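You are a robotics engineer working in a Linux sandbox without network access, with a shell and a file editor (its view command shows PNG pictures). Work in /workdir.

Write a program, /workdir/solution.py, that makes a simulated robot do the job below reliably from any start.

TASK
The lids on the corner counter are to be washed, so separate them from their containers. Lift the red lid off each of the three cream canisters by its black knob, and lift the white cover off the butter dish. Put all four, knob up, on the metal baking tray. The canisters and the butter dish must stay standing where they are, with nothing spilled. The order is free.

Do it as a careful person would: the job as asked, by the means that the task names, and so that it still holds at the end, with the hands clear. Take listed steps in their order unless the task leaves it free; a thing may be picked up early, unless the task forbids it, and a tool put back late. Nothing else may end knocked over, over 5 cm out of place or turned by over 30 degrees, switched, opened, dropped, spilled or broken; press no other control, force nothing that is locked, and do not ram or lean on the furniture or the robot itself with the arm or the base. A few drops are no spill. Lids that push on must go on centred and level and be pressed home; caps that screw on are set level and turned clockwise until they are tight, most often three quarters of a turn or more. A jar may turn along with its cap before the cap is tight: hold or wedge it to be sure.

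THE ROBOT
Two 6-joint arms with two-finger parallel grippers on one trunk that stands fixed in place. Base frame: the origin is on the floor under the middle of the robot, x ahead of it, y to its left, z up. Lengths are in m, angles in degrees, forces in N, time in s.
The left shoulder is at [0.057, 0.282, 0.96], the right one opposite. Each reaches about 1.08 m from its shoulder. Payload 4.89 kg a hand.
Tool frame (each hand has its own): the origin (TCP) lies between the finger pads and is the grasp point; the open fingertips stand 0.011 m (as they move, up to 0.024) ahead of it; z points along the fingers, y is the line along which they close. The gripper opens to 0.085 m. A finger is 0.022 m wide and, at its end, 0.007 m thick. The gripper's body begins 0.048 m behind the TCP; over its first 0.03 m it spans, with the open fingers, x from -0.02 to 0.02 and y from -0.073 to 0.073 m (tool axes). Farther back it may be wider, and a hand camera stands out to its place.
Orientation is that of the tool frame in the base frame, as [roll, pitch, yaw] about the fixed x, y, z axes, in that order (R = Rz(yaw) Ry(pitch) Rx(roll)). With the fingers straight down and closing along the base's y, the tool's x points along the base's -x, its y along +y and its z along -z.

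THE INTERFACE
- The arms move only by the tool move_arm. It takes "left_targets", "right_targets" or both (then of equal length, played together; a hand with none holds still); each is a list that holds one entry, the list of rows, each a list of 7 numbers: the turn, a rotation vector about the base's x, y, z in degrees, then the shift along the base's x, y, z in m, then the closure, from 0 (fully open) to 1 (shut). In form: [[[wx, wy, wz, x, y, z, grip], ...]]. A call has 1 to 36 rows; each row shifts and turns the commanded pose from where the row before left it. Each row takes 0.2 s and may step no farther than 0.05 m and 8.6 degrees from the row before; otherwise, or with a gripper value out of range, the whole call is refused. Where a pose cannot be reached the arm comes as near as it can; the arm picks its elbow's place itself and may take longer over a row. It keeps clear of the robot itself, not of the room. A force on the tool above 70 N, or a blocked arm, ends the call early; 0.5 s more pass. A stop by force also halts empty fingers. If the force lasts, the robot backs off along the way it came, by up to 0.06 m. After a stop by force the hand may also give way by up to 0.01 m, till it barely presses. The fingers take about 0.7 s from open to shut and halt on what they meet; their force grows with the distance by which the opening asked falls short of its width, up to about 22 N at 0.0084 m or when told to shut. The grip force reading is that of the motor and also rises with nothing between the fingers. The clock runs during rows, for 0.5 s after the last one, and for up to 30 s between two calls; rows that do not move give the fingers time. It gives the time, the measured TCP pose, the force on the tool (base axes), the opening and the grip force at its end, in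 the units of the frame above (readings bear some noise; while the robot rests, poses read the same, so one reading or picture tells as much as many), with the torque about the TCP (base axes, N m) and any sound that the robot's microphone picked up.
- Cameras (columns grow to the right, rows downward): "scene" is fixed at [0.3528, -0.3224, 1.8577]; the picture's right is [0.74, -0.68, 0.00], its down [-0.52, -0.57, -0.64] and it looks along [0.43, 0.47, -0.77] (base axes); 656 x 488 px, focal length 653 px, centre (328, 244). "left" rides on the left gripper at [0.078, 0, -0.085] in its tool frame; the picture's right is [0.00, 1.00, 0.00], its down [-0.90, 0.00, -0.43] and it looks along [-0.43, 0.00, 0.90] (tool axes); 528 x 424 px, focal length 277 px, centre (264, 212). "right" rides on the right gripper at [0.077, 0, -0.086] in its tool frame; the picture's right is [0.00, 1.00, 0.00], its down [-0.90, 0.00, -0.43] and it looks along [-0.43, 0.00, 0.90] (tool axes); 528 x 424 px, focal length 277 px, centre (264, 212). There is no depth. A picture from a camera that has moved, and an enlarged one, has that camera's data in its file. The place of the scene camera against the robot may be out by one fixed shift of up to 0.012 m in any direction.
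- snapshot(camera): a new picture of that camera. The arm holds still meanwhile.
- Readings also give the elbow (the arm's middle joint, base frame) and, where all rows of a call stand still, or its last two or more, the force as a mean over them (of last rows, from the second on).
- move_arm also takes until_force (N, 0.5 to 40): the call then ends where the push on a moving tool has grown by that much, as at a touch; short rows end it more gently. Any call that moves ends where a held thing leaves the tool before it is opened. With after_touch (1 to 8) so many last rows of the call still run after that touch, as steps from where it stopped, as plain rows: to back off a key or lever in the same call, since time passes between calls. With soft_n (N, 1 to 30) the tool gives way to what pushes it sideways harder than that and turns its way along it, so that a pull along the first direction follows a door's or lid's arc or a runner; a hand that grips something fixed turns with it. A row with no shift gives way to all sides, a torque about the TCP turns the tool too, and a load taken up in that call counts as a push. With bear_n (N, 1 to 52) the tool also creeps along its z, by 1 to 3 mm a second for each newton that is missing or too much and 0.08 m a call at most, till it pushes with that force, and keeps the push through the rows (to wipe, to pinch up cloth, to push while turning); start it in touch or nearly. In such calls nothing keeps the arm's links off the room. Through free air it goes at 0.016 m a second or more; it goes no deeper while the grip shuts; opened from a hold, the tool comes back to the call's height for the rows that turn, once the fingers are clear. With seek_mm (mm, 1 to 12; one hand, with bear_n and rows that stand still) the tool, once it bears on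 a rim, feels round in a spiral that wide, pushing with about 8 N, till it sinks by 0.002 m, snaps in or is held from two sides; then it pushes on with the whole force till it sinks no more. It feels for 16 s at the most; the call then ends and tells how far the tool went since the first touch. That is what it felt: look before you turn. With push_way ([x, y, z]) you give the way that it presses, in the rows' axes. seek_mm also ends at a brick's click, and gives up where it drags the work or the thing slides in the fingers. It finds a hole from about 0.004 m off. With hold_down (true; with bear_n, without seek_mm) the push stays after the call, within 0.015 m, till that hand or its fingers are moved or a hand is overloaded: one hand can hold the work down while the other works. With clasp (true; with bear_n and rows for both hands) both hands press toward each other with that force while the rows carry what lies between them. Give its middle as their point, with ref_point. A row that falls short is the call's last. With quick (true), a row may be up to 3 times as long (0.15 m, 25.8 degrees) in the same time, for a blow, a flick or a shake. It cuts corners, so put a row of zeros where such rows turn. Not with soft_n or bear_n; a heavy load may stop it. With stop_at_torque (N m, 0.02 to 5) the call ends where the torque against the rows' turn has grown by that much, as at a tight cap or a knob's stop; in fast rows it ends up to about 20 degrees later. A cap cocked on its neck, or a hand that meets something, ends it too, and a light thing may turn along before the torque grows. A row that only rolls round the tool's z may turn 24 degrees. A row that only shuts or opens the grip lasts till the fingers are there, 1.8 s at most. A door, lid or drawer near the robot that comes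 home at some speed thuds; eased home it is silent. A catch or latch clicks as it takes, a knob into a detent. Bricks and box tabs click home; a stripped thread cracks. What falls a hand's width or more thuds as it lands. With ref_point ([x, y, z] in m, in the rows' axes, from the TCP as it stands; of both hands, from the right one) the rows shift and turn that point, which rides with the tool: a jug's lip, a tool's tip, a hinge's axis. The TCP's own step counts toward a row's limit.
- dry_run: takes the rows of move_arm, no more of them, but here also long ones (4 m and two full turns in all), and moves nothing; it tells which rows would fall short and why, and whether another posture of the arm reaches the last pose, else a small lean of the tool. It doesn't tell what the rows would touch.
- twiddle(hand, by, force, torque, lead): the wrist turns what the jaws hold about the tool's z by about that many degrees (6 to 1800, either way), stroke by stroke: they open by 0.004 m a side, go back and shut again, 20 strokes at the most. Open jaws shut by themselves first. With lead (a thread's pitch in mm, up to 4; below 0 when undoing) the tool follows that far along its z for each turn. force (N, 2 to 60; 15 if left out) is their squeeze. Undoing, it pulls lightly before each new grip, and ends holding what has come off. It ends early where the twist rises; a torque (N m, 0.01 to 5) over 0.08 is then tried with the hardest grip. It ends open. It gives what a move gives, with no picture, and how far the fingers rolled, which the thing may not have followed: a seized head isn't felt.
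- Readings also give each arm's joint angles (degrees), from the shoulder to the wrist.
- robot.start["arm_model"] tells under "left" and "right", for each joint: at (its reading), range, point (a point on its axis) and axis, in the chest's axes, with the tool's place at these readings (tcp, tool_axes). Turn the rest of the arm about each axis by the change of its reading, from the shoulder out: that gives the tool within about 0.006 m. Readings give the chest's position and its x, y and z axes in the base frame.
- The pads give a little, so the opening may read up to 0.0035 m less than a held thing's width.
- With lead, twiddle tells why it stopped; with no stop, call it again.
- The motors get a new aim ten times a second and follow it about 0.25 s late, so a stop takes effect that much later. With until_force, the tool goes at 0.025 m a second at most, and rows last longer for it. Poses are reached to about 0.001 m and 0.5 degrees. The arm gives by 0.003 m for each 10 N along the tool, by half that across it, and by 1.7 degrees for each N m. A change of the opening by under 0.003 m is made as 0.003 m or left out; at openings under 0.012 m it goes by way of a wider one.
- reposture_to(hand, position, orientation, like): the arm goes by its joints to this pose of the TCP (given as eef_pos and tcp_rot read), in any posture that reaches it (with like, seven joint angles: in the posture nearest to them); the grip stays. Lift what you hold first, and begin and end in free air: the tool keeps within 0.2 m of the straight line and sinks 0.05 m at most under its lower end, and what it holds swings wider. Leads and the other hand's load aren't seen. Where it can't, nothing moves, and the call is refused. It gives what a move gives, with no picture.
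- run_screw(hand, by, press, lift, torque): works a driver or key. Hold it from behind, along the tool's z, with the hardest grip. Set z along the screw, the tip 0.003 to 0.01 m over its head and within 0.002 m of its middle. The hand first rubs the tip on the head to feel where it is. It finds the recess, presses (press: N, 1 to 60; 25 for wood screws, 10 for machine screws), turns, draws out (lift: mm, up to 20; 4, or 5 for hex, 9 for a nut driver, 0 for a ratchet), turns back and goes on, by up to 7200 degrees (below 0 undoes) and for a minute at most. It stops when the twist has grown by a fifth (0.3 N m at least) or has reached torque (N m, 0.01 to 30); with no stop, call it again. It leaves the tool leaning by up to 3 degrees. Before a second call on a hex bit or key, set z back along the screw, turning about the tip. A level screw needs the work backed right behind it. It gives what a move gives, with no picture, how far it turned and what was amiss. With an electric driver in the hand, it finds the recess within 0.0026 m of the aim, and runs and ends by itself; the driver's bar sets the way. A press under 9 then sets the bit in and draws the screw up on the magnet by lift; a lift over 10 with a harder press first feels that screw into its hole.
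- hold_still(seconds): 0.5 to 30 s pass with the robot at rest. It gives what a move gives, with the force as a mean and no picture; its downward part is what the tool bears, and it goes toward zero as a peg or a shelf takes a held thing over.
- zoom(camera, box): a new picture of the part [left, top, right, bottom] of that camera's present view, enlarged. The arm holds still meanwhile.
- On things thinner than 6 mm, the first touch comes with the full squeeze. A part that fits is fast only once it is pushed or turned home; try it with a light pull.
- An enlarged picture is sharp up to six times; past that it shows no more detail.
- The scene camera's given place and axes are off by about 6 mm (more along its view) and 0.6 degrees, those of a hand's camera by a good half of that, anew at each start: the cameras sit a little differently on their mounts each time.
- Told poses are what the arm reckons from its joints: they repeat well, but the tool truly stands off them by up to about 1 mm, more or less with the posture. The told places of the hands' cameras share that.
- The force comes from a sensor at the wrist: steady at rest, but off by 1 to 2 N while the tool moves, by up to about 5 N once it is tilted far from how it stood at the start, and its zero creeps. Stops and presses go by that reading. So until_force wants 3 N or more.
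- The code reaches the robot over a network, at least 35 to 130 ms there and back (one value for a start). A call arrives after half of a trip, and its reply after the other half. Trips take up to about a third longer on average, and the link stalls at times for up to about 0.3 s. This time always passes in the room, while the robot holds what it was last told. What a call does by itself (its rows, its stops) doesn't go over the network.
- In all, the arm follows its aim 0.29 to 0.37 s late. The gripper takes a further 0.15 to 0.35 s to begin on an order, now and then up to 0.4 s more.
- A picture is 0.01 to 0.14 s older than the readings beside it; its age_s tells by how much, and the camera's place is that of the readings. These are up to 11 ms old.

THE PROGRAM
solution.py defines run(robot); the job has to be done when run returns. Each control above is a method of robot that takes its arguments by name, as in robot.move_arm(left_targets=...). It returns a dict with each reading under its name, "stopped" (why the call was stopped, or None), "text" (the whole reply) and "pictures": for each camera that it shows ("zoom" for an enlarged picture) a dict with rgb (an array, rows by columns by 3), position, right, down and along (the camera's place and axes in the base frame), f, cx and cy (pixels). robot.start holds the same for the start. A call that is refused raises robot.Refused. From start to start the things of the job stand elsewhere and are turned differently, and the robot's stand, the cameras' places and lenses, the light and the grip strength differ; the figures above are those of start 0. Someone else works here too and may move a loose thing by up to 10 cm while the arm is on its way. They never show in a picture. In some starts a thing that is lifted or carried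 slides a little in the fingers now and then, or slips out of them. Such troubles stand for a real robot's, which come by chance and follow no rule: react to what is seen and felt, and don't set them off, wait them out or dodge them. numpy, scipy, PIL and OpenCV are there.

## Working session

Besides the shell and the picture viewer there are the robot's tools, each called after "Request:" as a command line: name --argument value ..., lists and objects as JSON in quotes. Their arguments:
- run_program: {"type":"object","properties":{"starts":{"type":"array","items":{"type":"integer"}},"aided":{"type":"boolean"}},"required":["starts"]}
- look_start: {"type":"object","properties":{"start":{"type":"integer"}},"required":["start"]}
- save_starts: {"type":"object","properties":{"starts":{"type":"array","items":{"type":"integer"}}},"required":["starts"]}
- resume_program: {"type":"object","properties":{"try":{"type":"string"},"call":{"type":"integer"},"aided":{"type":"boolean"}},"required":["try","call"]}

Start 0 reads:
t: 0.0
left_eef_pos: [0.4874, 0.2762, 1.2069]
left_tcp_rot: [-180.0, -0.2, 179.9]
left_force: [0.0, 0.0, 0.0]
left_torque: [0.0, 0.0, 0.0]
left_gripper_width: 0.0851
left_finger_force: 0.0
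left_joint angles: [1.3, -7.4, 0.0, 87.5, 79.9, 90.0, 1.2]
left_elbow: [0.0053, 0.4141, 1.3808]
right_eef_pos: [0.3683, -0.1219, 1.3768]
right_tcp_rot: [180.0, 0.0, -180.0]
right_force: [0.0, 0.0, 0.0]
right_torque: [0.0, 0.0, 0.0]
right_gripper_width: 0.0851
right_finger_force: 0.0
right_joint angles: [25.9, -0.9, 0.0, 54.3, 53.3, 90.0, 25.8]
right_elbow: [0.051, -0.417, 1.3851]
chest position: [0.0001, -0.0001, 0.96]
chest axes: [[1.0, -0.0002, 0.0], [0.0002, 1.0, 0.0], [0.0, 0.0, 1.0]]
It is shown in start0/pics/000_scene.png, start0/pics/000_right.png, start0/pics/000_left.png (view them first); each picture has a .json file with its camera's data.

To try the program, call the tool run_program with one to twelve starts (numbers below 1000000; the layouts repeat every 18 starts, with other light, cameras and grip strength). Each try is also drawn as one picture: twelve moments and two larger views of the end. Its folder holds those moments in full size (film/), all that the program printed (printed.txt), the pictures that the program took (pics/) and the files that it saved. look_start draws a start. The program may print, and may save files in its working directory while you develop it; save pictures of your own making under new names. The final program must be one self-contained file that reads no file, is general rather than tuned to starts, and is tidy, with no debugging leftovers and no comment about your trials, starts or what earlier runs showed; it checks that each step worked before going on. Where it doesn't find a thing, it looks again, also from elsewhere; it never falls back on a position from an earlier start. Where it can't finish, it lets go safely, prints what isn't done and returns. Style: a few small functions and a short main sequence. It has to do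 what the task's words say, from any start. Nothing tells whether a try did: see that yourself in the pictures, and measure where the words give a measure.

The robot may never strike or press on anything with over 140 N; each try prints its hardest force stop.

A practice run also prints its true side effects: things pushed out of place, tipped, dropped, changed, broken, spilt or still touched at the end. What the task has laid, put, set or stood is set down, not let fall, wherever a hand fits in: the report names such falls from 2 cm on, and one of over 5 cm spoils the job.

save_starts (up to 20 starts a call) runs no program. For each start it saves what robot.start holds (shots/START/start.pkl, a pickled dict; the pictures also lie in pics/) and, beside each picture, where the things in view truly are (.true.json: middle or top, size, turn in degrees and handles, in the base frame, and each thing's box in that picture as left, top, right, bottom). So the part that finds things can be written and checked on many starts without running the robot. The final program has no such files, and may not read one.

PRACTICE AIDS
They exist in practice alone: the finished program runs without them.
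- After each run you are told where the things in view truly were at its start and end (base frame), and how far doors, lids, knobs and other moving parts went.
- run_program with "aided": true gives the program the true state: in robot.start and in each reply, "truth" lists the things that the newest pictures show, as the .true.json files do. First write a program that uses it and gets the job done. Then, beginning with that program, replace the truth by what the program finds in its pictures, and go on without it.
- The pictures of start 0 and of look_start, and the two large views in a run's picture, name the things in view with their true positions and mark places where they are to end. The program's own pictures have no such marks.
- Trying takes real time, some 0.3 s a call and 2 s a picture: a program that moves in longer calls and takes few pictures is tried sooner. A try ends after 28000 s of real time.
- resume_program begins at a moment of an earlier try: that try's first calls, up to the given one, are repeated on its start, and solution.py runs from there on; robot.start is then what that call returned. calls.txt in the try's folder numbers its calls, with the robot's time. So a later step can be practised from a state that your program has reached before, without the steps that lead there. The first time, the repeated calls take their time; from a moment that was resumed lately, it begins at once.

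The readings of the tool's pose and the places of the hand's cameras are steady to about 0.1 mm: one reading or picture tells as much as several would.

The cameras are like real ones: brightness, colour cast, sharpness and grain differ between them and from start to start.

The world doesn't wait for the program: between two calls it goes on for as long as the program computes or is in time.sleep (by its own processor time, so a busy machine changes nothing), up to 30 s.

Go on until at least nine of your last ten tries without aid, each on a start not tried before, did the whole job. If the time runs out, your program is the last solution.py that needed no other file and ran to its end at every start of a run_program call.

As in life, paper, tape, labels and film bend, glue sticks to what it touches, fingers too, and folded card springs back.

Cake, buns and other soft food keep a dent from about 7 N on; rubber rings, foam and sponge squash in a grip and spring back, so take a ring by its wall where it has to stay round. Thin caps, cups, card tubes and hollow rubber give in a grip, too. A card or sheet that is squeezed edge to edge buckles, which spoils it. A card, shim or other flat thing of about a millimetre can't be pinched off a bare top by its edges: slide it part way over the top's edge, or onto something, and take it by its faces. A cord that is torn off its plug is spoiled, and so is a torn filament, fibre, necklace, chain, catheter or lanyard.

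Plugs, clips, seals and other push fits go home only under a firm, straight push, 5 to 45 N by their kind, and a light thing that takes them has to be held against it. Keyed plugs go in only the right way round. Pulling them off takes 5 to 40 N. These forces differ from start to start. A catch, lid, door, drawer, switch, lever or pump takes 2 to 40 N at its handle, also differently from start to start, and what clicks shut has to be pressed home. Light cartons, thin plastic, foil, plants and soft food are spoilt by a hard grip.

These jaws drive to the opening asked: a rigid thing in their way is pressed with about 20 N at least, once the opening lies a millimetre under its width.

```bash
cd /workdir; ls -laR . | head -50; cat start0/pics/*.json
```

```text
.:
total 16
drwxr-xr-x  4 agent agent 4096 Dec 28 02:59 .
drwxr-xr-x 22 root  root  4096 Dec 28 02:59 ..
drwxr-xr-x  2 agent agent 4096 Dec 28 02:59 pics
drwxr-xr-x  3 agent agent 4096 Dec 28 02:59 start0

./pics:
total 8
drwxr-xr-x 2 agent agent 4096 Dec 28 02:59 .
drwxr-xr-x 4 agent agent 4096 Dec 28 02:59 ..

./start0:
total 12
drwxr-xr-x 3 agent agent 4096 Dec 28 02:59 .
drwxr-xr-x 4 agent agent 4096 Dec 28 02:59 ..
drwxr-xr-x 2 agent agent 4096 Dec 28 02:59 pics

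./start0/pics:
total 1096
drwxr-xr-x 2 agent agent   4096 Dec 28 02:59 .
drwxr-xr-x 3 agent agent   4096 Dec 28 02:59 ..
-rw-r--r-- 1 agent agent    192 Jan  1  1970 000_left.json
-rw-r--r-- 1 agent agent 295316 Jan  1  1970 000_left.png
-rw-r--r-- 1 agent agent    196 Jan  1  1970 000_right.json
-rw-r--r-- 1 agent agent 350946 Jan  1  1970 000_right.png
-rw-r--r-- 1 agent agent    197 Jan  1  1970 000_scene.json
-rw-r--r-- 1 agent agent 449982 Jan  1  1970 000_scene.png
{"position": [0.4099, 0.2771, 1.2929], "right": [0.0, 1.0, 0.0008], "down": [0.9045, -0.0004, 0.4267], "along": [0.4267, 0.0007, -0.9045], "f": 276.7, "cx": 264.0, "cy": 212.0, "age_s": 0.018}{"position": [0.2921, -0.1219, 1.4626], "right": [-0.0007, 1.0, 0.0002], "down": [0.9032, 0.0005, 0.4293], "along": [0.4293, 0.0005, -0.9032], "f": 276.7, "cx": 264.0, "cy": 212.0, "age_s": 0.036}{"position": [0.3528, -0.3224, 1.8577], "right": [0.7351, -0.678, 0.0], "down": [-0.5227, -0.5668, -0.6368], "along": [0.4317, 0.4681, -0.771], "f": 653.3, "cx": 328.0, "cy": 244.0, "age_s": 0.056}
```

View /workdir/start0/pics/000_scene.png

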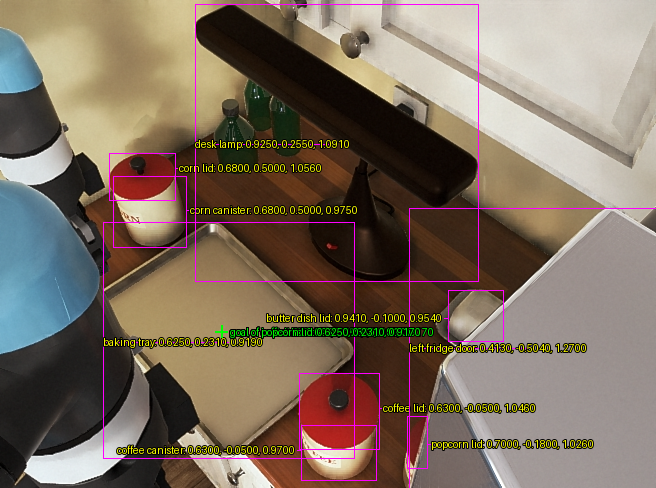

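View /workdir/start0/pics/000_right.png

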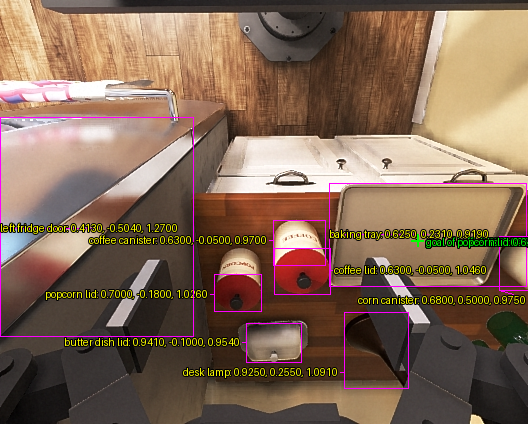

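View /workdir/start0/pics/000_left.png

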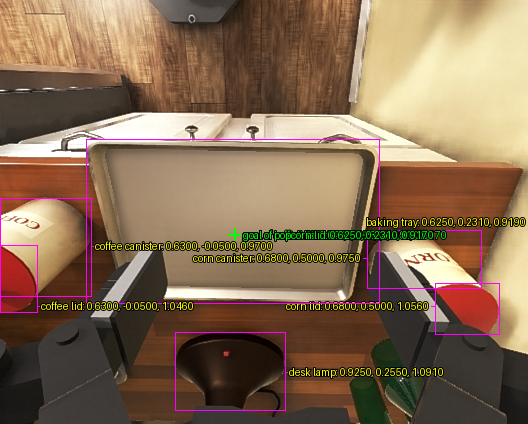

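Request:
save_starts --starts '[0,1,2,3,4,5,6,7,8,9,10,11,12,13,14,15,16,17]'

```text
shots/0: start.pkl, pics/000_scene.true.json, pics/000_right.true.json, pics/000_left.true.json
shots/1: start.pkl, pics/000_scene.true.json, pics/000_right.true.json, pics/000_left.true.json
shots/2: start.pkl, pics/000_scene.true.json, pics/000_right.true.json, pics/000_left.true.json
shots/3: start.pkl, pics/000_scene.true.json, pics/000_right.true.json, pics/000_left.true.json
shots/4: start.pkl, pics/000_scene.true.json, pics/000_right.true.json, pics/000_left.true.json
shots/5: start.pkl, pics/000_scene.true.json, pics/000_right.true.json, pics/000_left.true.json
shots/6: start.pkl, pics/000_scene.true.json, pics/000_right.true.json, pics/000_left.true.json
shots/7: start.pkl, pics/000_scene.true.json, pics/000_right.true.json, pics/000_left.true.json
shots/8: start.pkl, pics/000_scene.true.json, pics/000_right.true.json, pics/000_left.true.json
shots/9: start.pkl, pics/000_scene.true.json, pics/000_right.true.json, pics/000_left.true.json
shots/10: start.pkl, pics/000_scene.true.json, pics/000_right.true.json, pics/000_left.true.json
shots/11: start.pkl, pics/000_scene.true.json, pics/000_right.true.json, pics/000_left.true.json
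shots/12: start.pkl, pics/000_scene.true.json, pics/000_right.true.json, pics/000_left.true.json
shots/13: start.pkl, pics/000_scene.true.json, pics/000_right.true.json, pics/000_left.true.json
shots/14: start.pkl, pics/000_scene.true.json, pics/000_right.true.json, pics/000_left.true.json
shots/15: start.pkl, pics/000_scene.true.json, pics/000_right.true.json, pics/000_left.true.json
shots/16: start.pkl, pics/000_scene.true.json, pics/000_right.true.json, pics/000_left.true.json
shots/17: start.pkl, pics/000_scene.true.json, pics/000_right.true.json, pics/000_left.true.json
```

```bash
cd /workdir; ls -R shots | head -40; nproc; free -g; python3 -V; python3 -c "import cv2,scipy,numpy;print(cv2.__version__,scipy.__version__,numpy.__version__)"; pip list 2>/dev/null
```

```text
shots:
0
1
10
11
12
13
14
15
16
17
2
3
4
5
6
7
8
9

shots/0:
pics
start.pkl

shots/0/pics:
000_left.json
000_left.png
000_left.true.json
000_right.json
000_right.png
000_right.true.json
000_scene.json
000_scene.png
000_scene.true.json

shots/1:
pics
start.pkl

shots/1/pics:
2
               total        used        free      shared  buff/cache   available
Mem:               3           0           3           0           0           3
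Swap:              0           0           0
Python 3.13.15
4.12.0 1.16.1 2.3.5
```

```bash
cd /workdir; cat shots/0/pics/000_right.true.json; echo; python3 -c "
import pickle
d=pickle.load(open('shots/0/start.pkl','rb'))
for k,v in d.items():
    if k=='pictures':
        for c,p in v.items(): print(c,{a:(b.shape if hasattr(b,'shape') else b) for a,b in p.items()})
    else: print(k,v)
"
```

```text
{"time_s": 0.0, "things": [{"name": "corn lid", "centre": [0.68, 0.5, 1.056], "size": [0.114, 0.114, 0.044], "yaw": 90.0, "tilt": 0, "foot_top_z": [1.034, 1.078], "handles": [[0.68, 0.5, 1.072]]}, {"name": "baking tray", "centre": [0.625, 0.231, 0.919], "size": [0.39, 0.27, 0.018], "yaw": -91.0, "tilt": 0, "foot_top_z": [0.91, 0.928], "box": [329, 183, 526, 286]}, {"name": "butter dish lid", "centre": [0.941, -0.1, 0.954], "size": [0.15, 0.086, 0.075], "yaw": -86.0, "tilt": 0, "foot_top_z": [0.916, 0.991], "handles": [[0.941, -0.1, 0.986]], "box": [246, 323, 301, 362]}, {"name": "coffee lid", "centre": [0.63, -0.05, 1.046], "size": [0.108, 0.108, 0.044], "yaw": 90.0, "tilt": 0, "foot_top_z": [1.024, 1.068], "handles": [[0.63, -0.05, 1.062]], "box": [274, 248, 330, 294]}, {"name": "popcorn lid", "centre": [0.7, -0.18, 1.026], "size": [0.1, 0.1, 0.044], "yaw": 90.0, "tilt": 0, "foot_top_z": [1.004, 1.048], "handles": [[0.7, -0.18, 1.042]], "box": [214, 274, 261, 311]}, {"name": "corn canister", "centre": [0.68, 0.5, 0.975], "size": [0.11, 0.11, 0.13], "yaw": -90.0, "tilt": 0, "foot_top_z": [0.91, 1.04], "box": [499, 236, 528, 290]}, {"name": "left fridge door", "centre": [0.413, -0.504, 1.27], "handles": [[0.329, -0.665, 1.2]], "moves": "turns", "axis": [0.0, 0.0, -1.0], "pivot": [0.41, -0.312, 0.0], "now": 0.0, "shut_open": [0.0, 110.0], "box": [0, 117, 193, 336]}, {"name":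 "coffee canister", "centre": [0.63, -0.05, 0.97], "size": [0.104, 0.104, 0.12], "yaw": -90.0, "tilt": 0, "foot_top_z": [0.91, 1.03], "box": [273, 220, 325, 265]}, {"name": "desk lamp", "centre": [0.925, 0.255, 1.091], "size": [0.53, 0.167, 0.362], "yaw": -90.0, "tilt": 0, "foot_top_z": [0.91, 1.272], "box": [344, 312, 408, 388]}]}
stopped None
text t: 0.0
left_eef_pos: [0.4874, 0.2762, 1.2069]
left_tcp_rot: [-180.0, -0.2, 179.9]
left_force: [0.0, 0.0, 0.0]
left_torque: [0.0, 0.0, 0.0]
left_gripper_width: 0.0851
left_finger_force: 0.0
left_joint angles: [1.3, -7.4, 0.0, 87.5, 79.9, 90.0, 1.2]
left_elbow: [0.0053, 0.4141, 1.3808]
right_eef_pos: [0.3683, -0.1219, 1.3768]
right_tcp_rot: [180.0, 0.0, -180.0]
right_force: [0.0, 0.0, 0.0]
right_torque: [0.0, 0.0, 0.0]
right_gripper_width: 0.0851
right_finger_force: 0.0
right_joint angles: [25.9, -0.9, 0.0, 54.3, 53.3, 90.0, 25.8]
right_elbow: [0.051, -0.417, 1.3851]
chest position: [0.0001, -0.0001, 0.96]
chest axes: [[1.0, -0.0002, 0.0], [0.0002, 1.0, 0.0], [0.0, 0.0, 1.0]]
t 0.0
left_eef_pos [0.4874, 0.2762, 1.2069]
left_tcp_rot [-180.0, -0.2, 179.9]
left_force [0.0, 0.0, 0.0]
left_torque [0.0, 0.0, 0.0]
left_gripper_width 0.0851
left_finger_force 0.0
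left_joint angles [1.3, -7.4, 0.0, 87.5, 79.9, 90.0, 1.2]
left_elbow [0.0053, 0.4141, 1.3808]
right_eef_pos [0.3683, -0.1219, 1.3768]
right_tcp_rot [180.0, 0.0, -180.0]
right_force [0.0, 0.0, 0.0]
right_torque [0.0, 0.0, 0.0]
right_gripper_width 0.0851
right_finger_force 0.0
right_joint angles [25.9, -0.9, 0.0, 54.3, 53.3, 90.0, 25.8]
right_elbow [0.051, -0.417, 1.3851]
chest position [0.0001, -0.0001, 0.96]
chest axes [[1.0, -0.0002, 0.0], [0.0002, 1.0, 0.0], [0.0, 0.0, 1.0]]
scene {'position': (3,), 'right': (3,), 'down': (3,), 'along': (3,), 'f': 653.3, 'cx': 328.0, 'cy': 244.0, 'age_s': 0.056, 'rgb': (488, 656, 3)}
right {'position': (3,), 'right': (3,), 'down': (3,), 'along': (3,), 'f': 276.7, 'cx': 264.0, 'cy': 212.0, 'age_s': 0.036, 'rgb': (424, 528, 3)}
left {'position': (3,), 'right': (3,), 'down': (3,), 'along': (3,), 'f': 276.7, 'cx': 264.0, 'cy': 212.0, 'age_s': 0.018, 'rgb': (424, 528, 3)}
arm_model {'left': {'at': [1.25, -7.42, 0.0, 87.46, 79.86, 89.99, 1.21], 'range': [[-170.0, 170.0], [-95.0, 112.0], [0.0, 0.0], [2.0, 164.0], [-66.0, 273.0], [-170.0, 170.0], [-175.0, 175.0]], 'point': [[0.06, 0.42, 0.0], [0.057, 0.282, 0.0], [0.057, 0.282, 0.0], [0.005, 0.4142, 0.4214], [0.391, 0.4058, 0.4892], [0.3882, 0.2788, 0.4892], [0.4879, 0.2766, 0.3889]], 'axis': [[0.0, 0.0, -1.0], [0.0219, 0.9998, 0.0], [0.0, 0.0, 0.0], [0.0219, 0.9998, 0.0], [-0.0219, -0.9998, 0.0], [0.9998, -0.0219, -0.0032], [0.0032, 0.0001, 1.0]], 'slides': [False, False, False, False, False, False, False], 'tcp': [0.4874, 0.2766, 0.2469], 'tool_axes': [[-1.0, 0.0007, 0.0032], [0.0007, 1.0, -0.0001], [-0.0032, -0.0001, -1.0]]}, 'right': {'at': [25.85, -0.93, 0.0, 54.27, 53.33, 90.04, 25.84], 'range': [[-170.0, 170.0], [-95.0, 112.0], [0.0, 0.0], [2.0, 164.0], [-66.0, 273.0], [-170.0, 170.0],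 [-175.0, 175.0]], 'point': [[0.06, -0.42, 0.0], [-0.0002, -0.2958, 0.0], [-0.0002, -0.2958, 0.0], [0.0508, -0.4167, 0.4249], [0.3338, -0.2796, 0.659], [0.2784, -0.1653, 0.659], [0.3684, -0.1217, 0.5589]], 'axis': [[0.0, 0.0, 1.0], [-0.4361, 0.8999, 0.0], [0.0, 0.0, 0.0], [-0.4361, 0.8999, 0.0], [0.4361, -0.8999, 0.0], [-0.8999, -0.4361, 0.0003], [0.0, -0.0007, -1.0]], 'slides': [False, False, False, False, False, False, False], 'tcp': [0.3684, -0.1218, 0.4169], 'tool_axes': [[-1.0, -0.0002, 0.0], [-0.0002, 1.0, -0.0007], [0.0, -0.0007, -1.0]]}}
```

```bash
cd /workdir; python3 -c "
import pickle,json,glob
for s in range(18):
    d=pickle.load(open(f'shots/{s}/start.pkl','rb'))
    print('==',s,d['left_eef_pos'],d['right_eef_pos'],d['left_tcp_rot'],d['right_tcp_rot'],d['pictures']['scene']['position'])
    seen={}
    for f in glob.glob(f'shots/{s}/pics/*.true.json'):
        j=json.load(open(f))
        print(type(j)) if s==0 else 0
        for t in (j if isinstance(j,list) else j.get('things',[])):
            seen[t['name']]={k:v for k,v in t.items() if k not in('name','box')}
    for k in sorted(seen): print('  ',k,seen[k])
" | head -150
```

```text
== 0 [0.4874, 0.2762, 1.2069] [0.3683, -0.1219, 1.3768] [-180.0, -0.2, 179.9] [180.0, 0.0, -180.0] [ 0.3528 -0.3224  1.8577]
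<class 'dict'>
<class 'dict'>
<class 'dict'>
   baking tray {'centre': [0.625, 0.231, 0.919], 'size': [0.39, 0.27, 0.018], 'yaw': -91.0, 'tilt': 0, 'foot_top_z': [0.91, 0.928]}
   butter dish lid {'centre': [0.941, -0.1, 0.954], 'size': [0.15, 0.086, 0.075], 'yaw': -86.0, 'tilt': 0, 'foot_top_z': [0.916, 0.991], 'handles': [[0.941, -0.1, 0.986]]}
   coffee canister {'centre': [0.63, -0.05, 0.97], 'size': [0.104, 0.104, 0.12], 'yaw': -90.0, 'tilt': 0, 'foot_top_z': [0.91, 1.03]}
   coffee lid {'centre': [0.63, -0.05, 1.046], 'size': [0.108, 0.108, 0.044], 'yaw': 90.0, 'tilt': 0, 'foot_top_z': [1.024, 1.068], 'handles': [[0.63, -0.05, 1.062]]}
   corn canister {'centre': [0.68, 0.5, 0.975], 'size': [0.11, 0.11, 0.13], 'yaw': -90.0, 'tilt': 0, 'foot_top_z': [0.91, 1.04]}
   corn lid {'centre': [0.68, 0.5, 1.056], 'size': [0.114, 0.114, 0.044], 'yaw': 90.0, 'tilt': 0, 'foot_top_z': [1.034, 1.078], 'handles': [[0.68, 0.5, 1.072]]}
   desk lamp {'centre': [0.925, 0.255, 1.091], 'size': [0.53, 0.167, 0.362], 'yaw': -90.0, 'tilt': 0, 'foot_top_z': [0.91, 1.272]}
   left fridge door {'centre': [0.413, -0.504, 1.27], 'handles': [[0.329, -0.665, 1.2]], 'moves': 'turns', 'axis': [0.0, 0.0, -1.0], 'pivot': [0.41, -0.312, 0.0], 'now': 0.0, 'shut_open': [0.0, 110.0]}
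   popcorn lid {'centre': [0.7, -0.18, 1.026], 'size': [0.1, 0.1, 0.044], 'yaw': 90.0, 'tilt': 0, 'foot_top_z': [1.004, 1.048], 'handles': [[0.7, -0.18, 1.042]]}
== 1 [0.4417, 0.1725, 1.2221] [0.3608, -0.1431, 1.2525] [180.0, 0.0, -180.0] [179.8, -0.1, 180.0] [0.4855 0.1832 2.0022]
   baking tray {'centre': [0.675, 0.17, 0.919], 'size': [0.39, 0.27, 0.018], 'yaw': -90.0, 'tilt': 0, 'foot_top_z': [0.91, 0.928]}
   butter dish lid {'centre': [0.941, -0.15, 0.954], 'size': [0.15, 0.086, 0.075], 'yaw': -86.0, 'tilt': 0, 'foot_top_z': [0.916, 0.991], 'handles': [[0.941, -0.15, 0.986]]}
   coffee canister {'centre': [0.63, -0.1, 0.97], 'size': [0.104, 0.104, 0.12], 'yaw': -90.0, 'tilt': 0, 'foot_top_z': [0.91, 1.03]}
   coffee lid {'centre': [0.63, -0.1, 1.046], 'size': [0.108, 0.108, 0.044], 'yaw': 90.0, 'tilt': 0, 'foot_top_z': [1.024, 1.068], 'handles': [[0.63, -0.1, 1.062]]}
   corn canister {'centre': [0.68, 0.45, 0.975], 'size': [0.11, 0.11, 0.13], 'yaw': -90.0, 'tilt': 0, 'foot_top_z': [0.91, 1.04]}
   corn lid {'centre': [0.68, 0.45, 1.056], 'size': [0.114, 0.114, 0.044], 'yaw': 90.0, 'tilt': 0, 'foot_top_z': [1.034, 1.078], 'handles': [[0.68, 0.45, 1.072]]}
   left fridge door {'centre': [0.413, -0.554, 1.27], 'handles': [[0.329, -0.715, 1.2]], 'moves': 'turns', 'axis': [0.0, 0.0, -1.0], 'pivot': [0.41, -0.362, 0.0], 'now': 0.0, 'shut_open': [0.0, 110.0]}
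   popcorn lid {'centre': [0.7, -0.23, 1.026], 'size': [0.1, 0.1, 0.044], 'yaw': 90.0, 'tilt': 0, 'foot_top_z': [1.004, 1.048], 'handles': [[0.7, -0.23, 1.042]]}
== 2 [0.5593, 0.2929, 1.1957] [0.3703, -0.1166, 1.2818] [180.0, 0.0, -180.0] [180.0, 0.0, -180.0] [0.4274 0.2799 1.9783]
   baking tray {'centre': [0.675, 0.22, 0.919], 'size': [0.39, 0.27, 0.018], 'yaw': -90.0, 'tilt': 0, 'foot_top_z': [0.91, 0.928]}
   butter dish lid {'centre': [0.941, -0.1, 0.954], 'size': [0.15, 0.086, 0.075], 'yaw': -86.0, 'tilt': 0, 'foot_top_z': [0.916, 0.991], 'handles': [[0.941, -0.1, 0.986]]}
   coffee canister {'centre': [0.63, -0.05, 0.97], 'size': [0.104, 0.104, 0.12], 'yaw': -90.0, 'tilt': 0, 'foot_top_z': [0.91, 1.03]}
   coffee lid {'centre': [0.63, -0.05, 1.046], 'size': [0.108, 0.108, 0.044], 'yaw': 90.0, 'tilt': 0, 'foot_top_z': [1.024, 1.068], 'handles': [[0.63, -0.05, 1.062]]}
   corn canister {'centre': [0.68, 0.5, 0.975], 'size': [0.11, 0.11, 0.13], 'yaw': -90.0, 'tilt': 0, 'foot_top_z': [0.91, 1.04]}
   corn lid {'centre': [0.68, 0.5, 1.056], 'size': [0.114, 0.114, 0.044], 'yaw': 90.0, 'tilt': 0, 'foot_top_z': [1.034, 1.078], 'handles': [[0.68, 0.5, 1.072]]}
   desk lamp {'centre': [0.925, 0.255, 1.091], 'size': [0.53, 0.167, 0.362], 'yaw': -90.0, 'tilt': 0, 'foot_top_z': [0.91, 1.272]}
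   desk lamp switch {'centre': [0.865, 0.21, 0.948], 'handles': [[0.86, 0.21, 0.952]], 'moves': 'turns', 'axis': [0.0, 1.0, 0.0], 'pivot': [0.873, 0.21, 0.939], 'now': -0.0, 'shut_open': [0.0, 50.0]}
   left fridge door {'centre': [0.413, -0.504, 1.27], 'handles': [[0.329, -0.665, 1.2]], 'moves': 'turns', 'axis': [0.0, 0.0, -1.0], 'pivot': [0.41, -0.312, 0.0], 'now': 0.0, 'shut_open': [0.0, 110.0]}
   popcorn lid {'centre': [0.7, -0.18, 1.026], 'size': [0.1, 0.1, 0.044], 'yaw': 90.0, 'tilt': 0, 'foot_top_z': [1.004, 1.048], 'handles': [[0.7, -0.18, 1.042]]}
== 3 [0.4303, 0.199, 1.2573] [0.357, -0.1506, 1.2] [180.0, 0.0, 180.0] [179.9, -0.1, -179.8] [ 0.6524 -0.093   2.0021]
   baking tray {'centre': [0.675, 0.17, 0.919], 'size': [0.39, 0.27, 0.018], 'yaw': -90.0, 'tilt': 0, 'foot_top_z': [0.91, 0.928]}
   butter dish lid {'centre': [0.941, -0.15, 0.954], 'size': [0.15, 0.086, 0.075], 'yaw': -86.0, 'tilt': 0, 'foot_top_z': [0.916, 0.991], 'handles': [[0.941, -0.15, 0.986]]}
   coffee canister {'centre': [0.63, -0.1, 0.97], 'size': [0.104, 0.104, 0.12], 'yaw': -90.0, 'tilt': 0, 'foot_top_z': [0.91, 1.03]}
   coffee lid {'centre': [0.63, -0.1, 1.046], 'size': [0.108, 0.108, 0.044], 'yaw': 90.0, 'tilt': 0, 'foot_top_z': [1.024, 1.068], 'handles': [[0.63, -0.1, 1.062]]}
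   corn lid {'centre': [0.68, 0.45, 1.056], 'size': [0.114, 0.114, 0.044], 'yaw': 90.0, 'tilt': 0, 'foot_top_z': [1.034, 1.078], 'handles': [[0.68, 0.45, 1.072]]}
   left fridge door {'centre': [0.413, -0.554, 1.27], 'handles': [[0.329, -0.715, 1.2]], 'moves': 'turns', 'axis': [0.0, 0.0, -1.0], 'pivot': [0.41, -0.362, 0.0], 'now': 0.0, 'shut_open': [0.0, 110.0]}
   popcorn canister {'centre': [0.7, -0.23, 0.96], 'size': [0.096, 0.096, 0.1], 'yaw': -90.0, 'tilt': 0, 'foot_top_z': [0.91, 1.01]}
   popcorn lid {'centre': [0.7, -0.23, 1.026], 'size': [0.1, 0.1, 0.044], 'yaw': 90.0, 'tilt': 0, 'foot_top_z': [1.004, 1.048], 'handles': [[0.7, -0.23, 1.042]]}
== 4 [0.4606, 0.3197, 1.2641] [0.3638, -0.1361, 1.2678] [180.0, 0.0, 180.0] [-179.9, -0.1, -179.9] [0.4633 0.3086 1.9868]
   baking tray {'centre': [0.675, 0.22, 0.919], 'size': [0.39, 0.27, 0.018], 'yaw': -90.0, 'tilt': 0, 'foot_top_z': [0.91, 0.928]}
   butter dish lid {'centre': [0.941, -0.1, 0.954], 'size': [0.15, 0.086, 0.075], 'yaw': -86.0, 'tilt': 0, 'foot_top_z': [0.916, 0.991], 'handles': [[0.941, -0.1, 0.986]]}
   coffee canister {'centre': [0.63, -0.05, 0.97], 'size': [0.104, 0.104, 0.12], 'yaw': -90.0, 'tilt': 0, 'foot_top_z': [0.91, 1.03]}
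   coffee lid {'centre': [0.63, -0.05, 1.046], 'size': [0.108, 0.108, 0.044], 'yaw': 90.0, 'tilt': 0, 'foot_top_z': [1.024, 1.068], 'handles': [[0.63, -0.05, 1.062]]}
   corn canister {'centre': [0.68, 0.5, 0.975], 'size': [0.11, 0.11, 0.13], 'yaw': -90.0, 'tilt': 0, 'foot_top_z': [0.91, 1.04]}
   corn lid {'centre': [0.68, 0.5, 1.056], 'size': [0.114, 0.114, 0.044], 'yaw': 90.0, 'tilt': 0, 'foot_top_z': [1.034, 1.078], 'handles': [[0.68, 0.5, 1.072]]}
   left fridge door {'centre': [0.413, -0.504, 1.27], 'handles': [[0.329, -0.665, 1.2]], 'moves': 'turns', 'axis': [0.0, 0.0, -1.0], 'pivot': [0.41, -0.312, 0.0], 'now': 0.0, 'shut_open': [0.0, 110.0]}
   popcorn lid {'centre': [0.7, -0.18, 1.026], 'size': [0.1, 0.1, 0.044], 'yaw': 90.0, 'tilt': 0, 'foot_top_z': [1.004, 1.048], 'handles': [[0.7, -0.18, 1.042]]}
== 5 [0.4391, 0.1786, 1.2188] [0.3571, -0.1522, 1.2643] [-179.9, 0.0, -180.0] [179.8, 0.0, 179.9] [0.3755 0.1133 1.9762]
   baking tray {'centre': [0.675, 0.17, 0.919], 'size': [0.39, 0.27, 0.018], 'yaw': -90.0, 'tilt': 0, 'foot_top_z': [0.91, 0.928]}
   butter dish lid {'centre': [0.941, -0.15, 0.954], 'size': [0.15, 0.086, 0.075], 'yaw': -86.0, 'tilt': 0, 'foot_top_z': [0.916, 0.991], 'handles': [[0.941, -0.15, 0.986]]}
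   coffee canister {'centre': [0.63, -0.1, 0.97], 'size': [0.104, 0.104, 0.12], 'yaw': -90.0, 'tilt': 0, 'foot_top_z': [0.91, 1.03]}
   coffee lid {'centre': [0.63, -0.1, 1.046], 'size': [0.108, 0.108, 0.044], 'yaw': 90.0, 'tilt': 0, 'foot_top_z': [1.024, 1.068], 'handles': [[0.63, -0.1, 1.062]]}
   corn canister {'centre': [0.68, 0.45, 0.975], 'size': [0.11, 0.11, 0.13], 'yaw': -90.0, 'tilt': 0, 'foot_top_z': [0.91, 1.04]}
   corn lid {'centre': [0.68, 0.45, 1.056], 'size': [0.114, 0.114, 0.044], 'yaw': 90.0, 'tilt': 0, 'foot_top_z': [1.034, 1.078], 'handles': [[0.68, 0.45, 1.072]]}
   left fridge door {'centre': [0.413, -0.554, 1.27], 'handles': [[0.329, -0.715, 1.2]], 'moves': 'turns', 'axis': [0.0, 0.0, -1.0], 'pivot': [0.41, -0.362, 0.0], 'now': 0.0, 'shut_open': [0.0, 110.0]}
   popcorn lid {'centre': [0.7, -0.23, 1.026], 'size': [0.1, 0.1, 0.044], 'yaw': 90.0, 'tilt': 0, 'foot_top_z': [1.004, 1.048], 'handles': [[0.7, -0.23, 1.042]]}
== 6 [0.381, 0.2825, 1.2955] [0.3732, -0.1042, 1.239] [-180.0, 0.0, 180.0] [-179.9, -0.2, 179.9] [ 0.5231 -0.0336  1.9846]
   baking tray {'centre': [0.675, 0.22, 0.919], 'size': [0.39, 0.27, 0.018], 'yaw': -90.0, 'tilt': 0, 'foot_top_z': [0.91, 0.928]}
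   butter dish lid {'centre': [0.941, -0.1, 0.954], 'size': [0.15, 0.086, 0.075], 'yaw': -86.0, 'tilt': 0, 'foot_top_z': [0.916, 0.991], 'handles': [[0.941, -0.1, 0.986]]}
   coffee canister {'centre': [0.63, -0.05, 0.97], 'size': [0.104, 0.104, 0.12], 'yaw': -90.0, 'tilt': 0, 'foot_top_z': [0.91, 1.03]}
   coffee lid {'centre': [0.63, -0.05, 1.046], 'size': [0.108, 0.108, 0.044], 'yaw': 90.0, 'tilt': 0, 'foot_top_z': [1.024, 1.068], 'handles': [[0.63, -0.05, 1.062]]}
   corn lid {'centre': [0.68, 0.5, 1.056], 'size': [0.114, 0.114, 0.044], 'yaw': 90.0, 'tilt': 0, 'foot_top_z': [1.034, 1.078], 'handles': [[0.68, 0.5, 1.072]]}
   left fridge door {'centre': [0.413, -0.504, 1.27], 'handles': [[0.329, -0.665, 1.2]], 'moves': 'turns', 'axis': [0.0, 0.0, -1.0], 'pivot': [0.41, -0.312, 0.0], 'now': 0.0, 'shut_open': [0.0, 110.0]}
   popcorn canister {'centre': [0.7, -0.18, 0.96], 'size': [0.096, 0.096, 0.1], 'yaw': -90.0, 'tilt': 0, 'foot_top_z': [0.91, 1.01]}
   popcorn lid {'centre': [0.7, -0.18, 1.026], 'size': [0.1, 0.1, 0.044], 'yaw': 90.0, 'tilt': 0, 'foot_top_z': [1.004, 1.048], 'handles': [[0.7, -0.18, 1.042]]}
== 7 [0.4686, 0.3077, 1.2406] [0.3756, -0.0973, 1.19] [-180.0, 0.0, -180.0] [-180.0, -0.1, -180.0] [0.4878 0.1441 1.9986]
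   baking tray {'centre': [0.675, 0.22, 0.919], 'size': [0.39, 0.27, 0.018], 'yaw': -90.0, 'tilt': 0, 'foot_top_z': [0.91, 0.928]}
   butter dish lid {'centre': [0.941, -0.1, 0.954], 'size': [0.15, 0.086, 0.075], 'yaw': -86.0, 'tilt': 0, 'foot_top_z': [0.916, 0.991], 'handles': [[0.941, -0.1, 0.986]]}
   coffee canister {'centre': [0.63, -0.05, 0.97], 'size': [0.104, 0.104, 0.12], 'yaw': -90.0, 'tilt': 0, 'foot_top_z': [0.91, 1.03]}
   coffee lid {'centre': [0.63, -0.05, 1.046], 'size': [0.108, 0.108, 0.044], 'yaw': 90.0, 'tilt': 0, 'foot_top_z': [1.024, 1.068], 'handles': [[0.63, -0.05, 1.062]]}
   corn canister {'centre': [0.68, 0.5, 0.975], 'size': [0.11, 0.11, 0.13], 'yaw': -90.0, 'tilt': 0, 'foot_top_z': [0.91, 1.04]}
   corn lid {'centre': [0.68, 0.5, 1.056], 'size': [0.114, 0.114, 0.044], 'yaw': 90.0, 'tilt': 0, 'foot_top_z': [1.034, 1.078], 'handles': [[0.68, 0.5, 1.072]]}
   left fridge door {'centre': [0.413, -0.504, 1.27], 'handles': [[0.329, -0.665, 1.2]], 'moves': 'turns', 'axis': [0.0, 0.0, -1.0], 'pivot': [0.41, -0.312, 0.0], 'now': 0.0, 'shut_open': [0.0, 110.0]}
   popcorn canister {'centre': [0.7, -0.18, 0.96], 'size': [0.096, 0.096, 0.1], 'yaw': -90.0, 'tilt': 0, 'foot_top_z': [0.91, 1.01]}
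   popcorn lid {'centre': [0.7, -0.18, 1.026], 'size': [0.1, 0.1, 0.044], 'yaw': 90.0, 'tilt': 0, 'foot_top_z': [1.004, 1.048], 'handles': [[0.7, -0.18, 1.042]]}
== 8 [0.4966, 0.2604, 1.1941] [0.3746, -0.1004, 1.2279] [-180.0, 0.0, 180.0] [-180.0, 0.0, 180.0] [ 0.6031 -0.0344  1.9949]
   baking tray {'centre': [0.675, 0.22, 0.919], 'size': [0.39, 0.27, 0.018], 'yaw': -90.0, 'tilt': 0, 'foot_top_z': [0.91, 0.928]}
   butter dish lid {'centre': [0.941, -0.1, 0.954], 'size': [0.15, 0.086, 0.075], 'yaw': -86.0, 'tilt': 0, 'foot_top_z': [0.916, 0.991], 'handles': [[0.941, -0.1, 0.986]]}
   coffee canister {'centre': [0.63, -0.05, 0.97], 'size': [0.104, 0.104, 0.12], 'yaw': -90.0, 'tilt': 0, 'foot_top_z': [0.91, 1.03]}
   coffee lid {'centre': [0.63, -0.05, 1.046], 'size': [0.108, 0.108, 0.044], 'yaw': 90.0, 'tilt': 0, 'foot_top_z': [1.024, 1.068], 'handles': [[0.63, -0.05, 1.062]]}
   corn canister {'centre': [0.68, 0.5, 0.975], 'size': [0.11, 0.11, 0.13], 'yaw': -90.0, 'tilt': 0, 'foot_top_z': [0.91, 1.04]}
   corn lid {'centre': [0.68, 0.5, 1.056], 'size': [0.114, 0.114, 0.044], 'yaw': 90.0, 'tilt': 0, 'foot_top_z': [1.034, 1.078], 'handles': [[0.68, 0.5, 1.072]]}
   desk lamp {'centre': [0.925, 0.255, 1.091], 'size': [0.53, 0.167, 0.362], 'yaw': -90.0, 'tilt': 0, 'foot_top_z': [0.91, 1.272]}
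   desk lamp switch {'centre': [0.865, 0.21, 0.948], 'handles': [[0.86, 0.21, 0.952]], 'moves': 'turns', 'axis': [0.0, 1.0, 0.0], 'pivot': [0.873, 0.21, 0.939], 'now': -0.0, 'shut_open': [0.0, 50.0]}
   left fridge door {'centre': [0.413, -0.504, 1.27], 'handles': [[0.329, -0.665, 1.2]], 'moves': 'turns', 'axis': [0.0, 0.0, -1.0], 'pivot': [0.41, -0.312, 0.0], 'now': 0.0, 'shut_open': [0.0, 110.0]}
   popcorn canister {'centre': [0.7, -0.18, 0.96], 'size': [0.096, 0.096, 0.1], 'yaw': -90.0, 'tilt': 0, 'foot_top_z': [0.91, 1.01]}
   popcorn lid {'centre': [0.7, -0.18, 1.026], 'size': [0.1, 0.1, 0.044], 'yaw': 90.0, 'tilt': 0, 'foot_top_z': [1.004, 1.048], 'handles': [[0.7, -0.18, 1.042]]}
== 9 [0.4805, 0.2884, 1.2274] [0.3794, -0.0791, 1.26] [180.0, 0.1, -180.0] [180.0, -0.1, -180.0] [0.4793 0.2823 1.987 ]
   baking tray {'centre': [0.675, 0.22, 0.919], 'size': [0.39, 0.27, 0.018], 'yaw': -90.0, 'tilt': 0, 'foot_top_z': [0.91, 0.928]}
   butter dish lid {'centre': [0.941, -0.1, 0.954], 'size': [0.15, 0.086, 0.075], 'yaw': -86.0, 'tilt': 0, 'foot_top_z': [0.916, 0.991], 'handles': [[0.941, -0.1, 0.986]]}
   coffee canister {'centre': [0.63, -0.05, 0.97], 'size': [0.104, 0.104, 0.12], 'yaw': -90.0, 'tilt': 0, 'foot_top_z': [0.91, 1.03]}
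   coffee lid {'centre': [0.63, -0.05, 1.046], 'size': [0.108, 0.108, 0.044], 'yaw': 90.0, 'tilt': 0, 'foot_top_z': [1.024, 1.068], 'handles': [[0.63, -0.05, 1.062]]}
   corn canister {'centre': [0.68, 0.5, 0.975], 'size': [0.11, 0.11, 0.13], 'yaw': -90.0, 'tilt': 0, 'foot_top_z': [0.91, 1.04]}
   corn lid {'centre': [0.68, 0.5, 1.056], 'size': [0.114, 0.114, 0.044], 'yaw': 90.0, 'tilt': 0, 'foot_top_z': [1.034, 1.078], 'handles': [[0.68, 0.5, 1.072]]}
   left fridge door {'centre': [0.413, -0.504, 1.27], 'handles': [[0.329, -0.665, 1.2]], 'moves': 'turns', 'axis': [0.0, 0.0, -1.0], 'pivot': [0.41, -0.312, 0.0], 'now': 0.0, 'shut_open': [0.0, 110.0]}
   popcorn lid {'centre': [0.7, -0.18, 1.026], 'size': [0.1, 0.1, 0.044], 'yaw': 90.0, 'tilt': 0, 'foot_top_z': [1.004, 1.048], 'handles': [[0.7, -0.18, 1.042]]}
== 10 [0.4689, 0.3078, 1.2444] [0.3749, -0.099, 1.1895] [180.0, 0.1, 179.9] [179.9, 0.1, -179.9] [ 0.539  -0.136   1.9574]
   baking tray {'centre': [0.675, 0.22, 0.919], 'size': [0.39, 0.27, 0.018], 'yaw': -90.0, 'tilt': 0, 'foot_top_z': [0.91, 0.928]}
   butter dish lid {'centre': [0.941, -0.1, 0.954], 'size': [0.15, 0.086, 0.075], 'yaw': -86.0, 'tilt': 0, 'foot_top_z': [0.916, 0.991], 'handles': [[0.941, -0.1, 0.986]]}
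   coffee canister {'centre': [0.63, -0.05, 0.97], 'size': [0.104, 0.104, 0.12], 'yaw': -90.0, 'tilt': 0, 'foot_top_z': [0.91, 1.03]}
   coffee lid {'centre': [0.63, -0.05, 1.046], 'size': [0.108, 0.108, 0.044], 'yaw': 90.0, 'tilt': 0, 'foot_top_z': [1.024, 1.068], 'handles': [[0.63, -0.05, 1.062]]}
   corn canister {'centre': [0.68, 0.5, 0.975], 'size': [0.11, 0.11, 0.13], 'yaw': -90.0, 'tilt': 0, 'foot_top_z': [0.91, 1.04]}
   corn lid {'centre': [0.68, 0.5, 1.056], 'size': [0.114, 0.114, 0.044], 'yaw': 90.0, 'tilt': 0, 'foot_top_z': [1.034, 1.078], 'handles': [[0.68, 0.5, 1.072]]}
   left fridge door {'centre': [0.413, -0.504, 1.27], 'handles': [[0.329, -0.665, 1.2]], 'moves': 'turns', 'axis': [0.0, 0.0, -1.0], 'pivot': [0.41, -0.312, 0.0], 'now': 0.0, 'shut_open': [0.0, 110.0]}
   popcorn canister {'centre': [0.7, -0.18, 0.96], 'size': [0.096, 0.096, 0.1], 'yaw': -90.0, 'tilt': 0, 'foot_top_z': [0.91, 1.01]}
   popcorn lid {'centre': [0.7, -0.18, 1.026], 'size': [0.1, 0.1, 0.044], 'yaw': 90.0, 'tilt': 0, 'foot_top_z': [1.004, 1.048], 'handles': [[0.7, -0.18, 1.042]]}
== 11 [0.4884, 0.2753, 1.2383] [0.3775, -0.0923, 1.2886] [-180.0, 0.1, 180.0] [-180.0, -0.1, 179.8] [0.4875 0.1413 1.998 ]
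   baking tray {'centre': [0.675, 0.22, 0.919], 'size': [0.39, 0.27, 0.018], 'yaw': -90.0, 'tilt': 0, 'foot_top_z': [0.91, 0.928]}
   butter dish lid {'centre': [0.941, -0.1, 0.954], 'size': [0.15, 0.086, 0.075], 'yaw': -86.0, 'tilt': 0, 'foot_top_z': [0.916, 0.991], 'handles': [[0.941, -0.1, 0.986]]}
   coffee canister {'centre': [0.63, -0.05, 0.97], 'size': [0.104, 0.104, 0.12], 'yaw': -90.0, 'tilt': 0, 'foot_top_z': [0.91, 1.03]}
   coffee lid {'centre': [0.63, -0.05, 1.046], 'size': [0.108, 0.108, 0.044], 'yaw': 90.0, 'tilt': 0, 'foot_top_z': [1.024, 1.068], 'handles': [[0.63, -0.05, 1.062]]}
   corn canister {'centre': [0.68, 0.5, 0.975], 'size': [0.11, 0.11, 0.13], 'yaw': -90.0, 'tilt': 0, 'foot_top_z': [0.91, 1.04]}
   corn lid {'centre': [0.68, 0.5, 1.056], 'size': [0.114, 0.114, 0.044], 'yaw': 90.0, 'tilt': 0, 'foot_top_z': [1.034, 1.078], 'handles': [[0.68, 0.5, 1.072]]}
   desk lamp {'centre': [0.924, 0.255, 1.091], 'size': [0.53, 0.167, 0.362], 'yaw': -90.0, 'tilt': 0, 'foot_top_z': [0.91, 1.272]}
   left fridge door {'centre': [0.413, -0.504, 1.27], 'handles': [[0.329, -0.665, 1.2]], 'moves': 'turns', 'axis': [0.0, 0.0, -1.0], 'pivot': [0.41, -0.312, 0.0], 'now': 0.0, 'shut_open': [0.0, 110.0]}
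   popcorn lid {'centre': [0.7, -0.18, 1.026], 'size': [0.1, 0.1, 0.044], 'yaw': 90.0, 'tilt': 0, 'foot_top_z': [1.004, 1.048], 'handles': [[0.7, -0.18, 1.042]]}
== 12 [0.42, 0.2197, 1.2841] [0.3677, -0.1244, 1.3771] [-179.9, -0.1, 179.9] [-180.0, 0.0, 180.0] [ 0.5356 -0.1537  1.9995]
   baking tray {'centre': [0.675, 0.22, 0.919], 'size': [0.39, 0.27, 0.018], 'yaw': -90.0, 'tilt': 0, 'foot_top_z': [0.91, 0.928]}
   butter dish lid {'centre': [0.941, -0.1, 0.954], 'size': [0.15, 0.086, 0.075], 'yaw': -86.0, 'tilt': 0, 'foot_top_z': [0.916, 0.991], 'handles': [[0.941, -0.1, 0.986]]}
   coffee lid {'centre': [0.63, -0.05, 1.046], 'size': [0.108, 0.108, 0.044], 'yaw': 90.0, 'tilt': 0, 'foot_top_z': [1.024, 1.068], 'handles': [[0.63, -0.05, 1.062]]}
   corn lid {'centre': [0.68, 0.5, 1.056], 'size': [0.114, 0.114, 0.044], 'yaw': 90.0, 'tilt': 0, 'foot_top_z': [1.034, 1.078], 'handles': [[0.68, 0.5, 1.072]]}
   left fridge door {'centre': [0.413, -0.504, 1.27], 'handles': [[0.329, -0.665, 1.2]], 'moves': 'turns', 'axis': [0.0, 0.0, -1.0], 'pivot': [0.41, -0.312, 0.0], 'now': 0.0, 'shut_open': [0.0, 110.0]}
   popcorn lid {'centre': [0.7, -0.18, 1.026], 'size': [0.1, 0.1, 0.044], 'yaw': 90.0, 'tilt': 0, 'foot_top_z': [1.004, 1.048], 'handles': [[0.7, -0.18, 1.042]]}
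== 13 [0.3438, 0.1809, 1.2888] [0.3779, -0.087, 1.2009] [179.9, -0.1, -180.0] [179.9, 0.0, -180.0] [0.4552 0.2996 1.9956]
   baking tray {'centre': [0.675, 0.22, 0.919], 'size': [0.39, 0.27, 0.018], 'yaw': -90.0, 'tilt': 0, 'foot_top_z': [0.91, 0.928]}
   butter dish lid {'centre': [0.941, -0.1, 0.954], 'size': [0.15, 0.086, 0.075], 'yaw': -86.0, 'tilt': 0, 'foot_top_z': [0.916, 0.991], 'handles': [[0.941, -0.1, 0.986]]}
   coffee canister {'centre': [0.63, -0.05, 0.97], 'size': [0.104, 0.104, 0.12], 'yaw': -90.0, 'tilt': 0, 'foot_top_z': [0.91, 1.03]}
   coffee lid {'centre': [0.63, -0.05, 1.046], 'size': [0.108, 0.108, 0.044], 'yaw': 90.0, 'tilt': 0, 'foot_top_z': [1.024, 1.068], 'handles': [[0.63, -0.05, 1.062]]}
   corn lid {'centre': [0.68, 0.5, 1.056], 'size': [0.114, 0.114, 0.044], 'yaw': 90.0, 'tilt': 0, 'foot_top_z': [1.034, 1.078], 'handles': [[0.68, 0.5, 1.072]]}
   left fridge door {'centre': [0.413, -0.504, 1.27], 'handles': [[0.329, -0.665, 1.2]], 'moves': 'turns', 'axis': [0.0, 0.0, -1.0], 'pivot': [0.41, -0.312, 0.0], 'now': 0.0, 'shut_open': [0.0, 110.0]}
   popcorn canister {'centre': [0.7, -0.18, 0.96], 'size': [0.096, 0.096, 0.1], 'yaw': -90.0, 'tilt': 0, 'foot_top_z': [0.91, 1.01]}
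   popcorn lid {'centre': [0.7, -0.18, 1.026], 'size': [0.1, 0.1, 0.044], 'yaw': 90.0, 'tilt': 0, 'foot_top_z': [1.004, 1.048], 'handles': [[0.7, -0.18, 1.042]]}
== 14 [0.4504, 0.3346, 1.2408] [0.3801, -0.0791, 1.2108] [180.0, 0.0, -180.0] [180.0, 0.0, 180.0] [0.4512 0.0411 1.9795]
   baking tray {'centre': [0.675, 0.22, 0.919], 'size': [0.39, 0.27, 0.018], 'yaw': -90.0, 'tilt': 0, 'foot_top_z': [0.91, 0.928]}
   butter dish lid {'centre': [0.941, -0.1, 0.954], 'size': [0.15, 0.086, 0.075], 'yaw': -86.0, 'tilt': 0, 'foot_top_z': [0.916, 0.991], 'handles': [[0.941, -0.1, 0.986]]}
   coffee canister {'centre': [0.63, -0.05, 0.97], 'size': [0.104, 0.104, 0.12], 'yaw': -90.0, 'tilt': 0, 'foot_top_z': [0.91, 1.03]}
   coffee lid {'centre': [0.63, -0.05, 1.046], 'size': [0.108, 0.108, 0.044], 'yaw': 90.0, 'tilt': 0, 'foot_top_z': [1.024, 1.068], 'handles': [[0.63, -0.05, 1.062]]}
   corn canister {'centre': [0.68, 0.5, 0.975], 'size': [0.11, 0.11, 0.13], 'yaw': -90.0, 'tilt': 0, 'foot_top_z': [0.91, 1.04]}
   corn lid {'centre': [0.68, 0.5, 1.056], 'size': [0.114, 0.114, 0.044], 'yaw': 90.0, 'tilt': 0, 'foot_top_z': [1.034, 1.078], 'handles': [[0.68, 0.5, 1.072]]}
   left fridge door {'centre': [0.413, -0.504, 1.27], 'handles': [[0.329, -0.665, 1.2]], 'moves': 'turns', 'axis': [0.0, 0.0, -1.0], 'pivot': [0.41, -0.312, 0.0], 'now': 0.0, 'shut_open': [0.0, 110.0]}
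   popcorn canister {'centre': [0.7, -0.18, 0.96], 'size': [0.096, 0.096, 0.1], 'yaw': -90.0, 'tilt': 0, 'foot_top_z': [0.91, 1.01]}
   popcorn lid {'centre': [0.7, -0.18, 1.026], 'size': [0.1, 0.1, 0.044], 'yaw': 90.0, 'tilt': 0, 'foot_top_z': [1.004, 1.048], 'handles': [[0.7, -0.18, 1.042]]}
== 15 [0.4242, 0.2121, 1.2792] [0.379, -0.0855, 1.2041] [180.0, 0.0, 180.0] [179.9, 0.1, -180.0] [ 0.4675 -0.1261  1.944 ]
   baking tray {'centre': [0.675, 0.22, 0.919], 'size': [0.39, 0.27, 0.018], 'yaw': -90.0, 'tilt': 0, 'foot_top_z': [0.91, 0.928]}
   butter dish lid {'centre': [0.941, -0.1, 0.954], 'size': [0.15, 0.086, 0.075], 'yaw': -86.0, 'tilt': 0, 'foot_top_z': [0.916, 0.991], 'handles': [[0.941, -0.1, 0.986]]}
   coffee canister {'centre': [0.63, -0.05, 0.97], 'size': [0.104, 0.104, 0.12], 'yaw': -90.0, 'tilt': 0, 'foot_top_z': [0.91, 1.03]}Exception ignored on flushing sys.stdout:
BrokenPipeError: [Errno 32] Broken pipe
```

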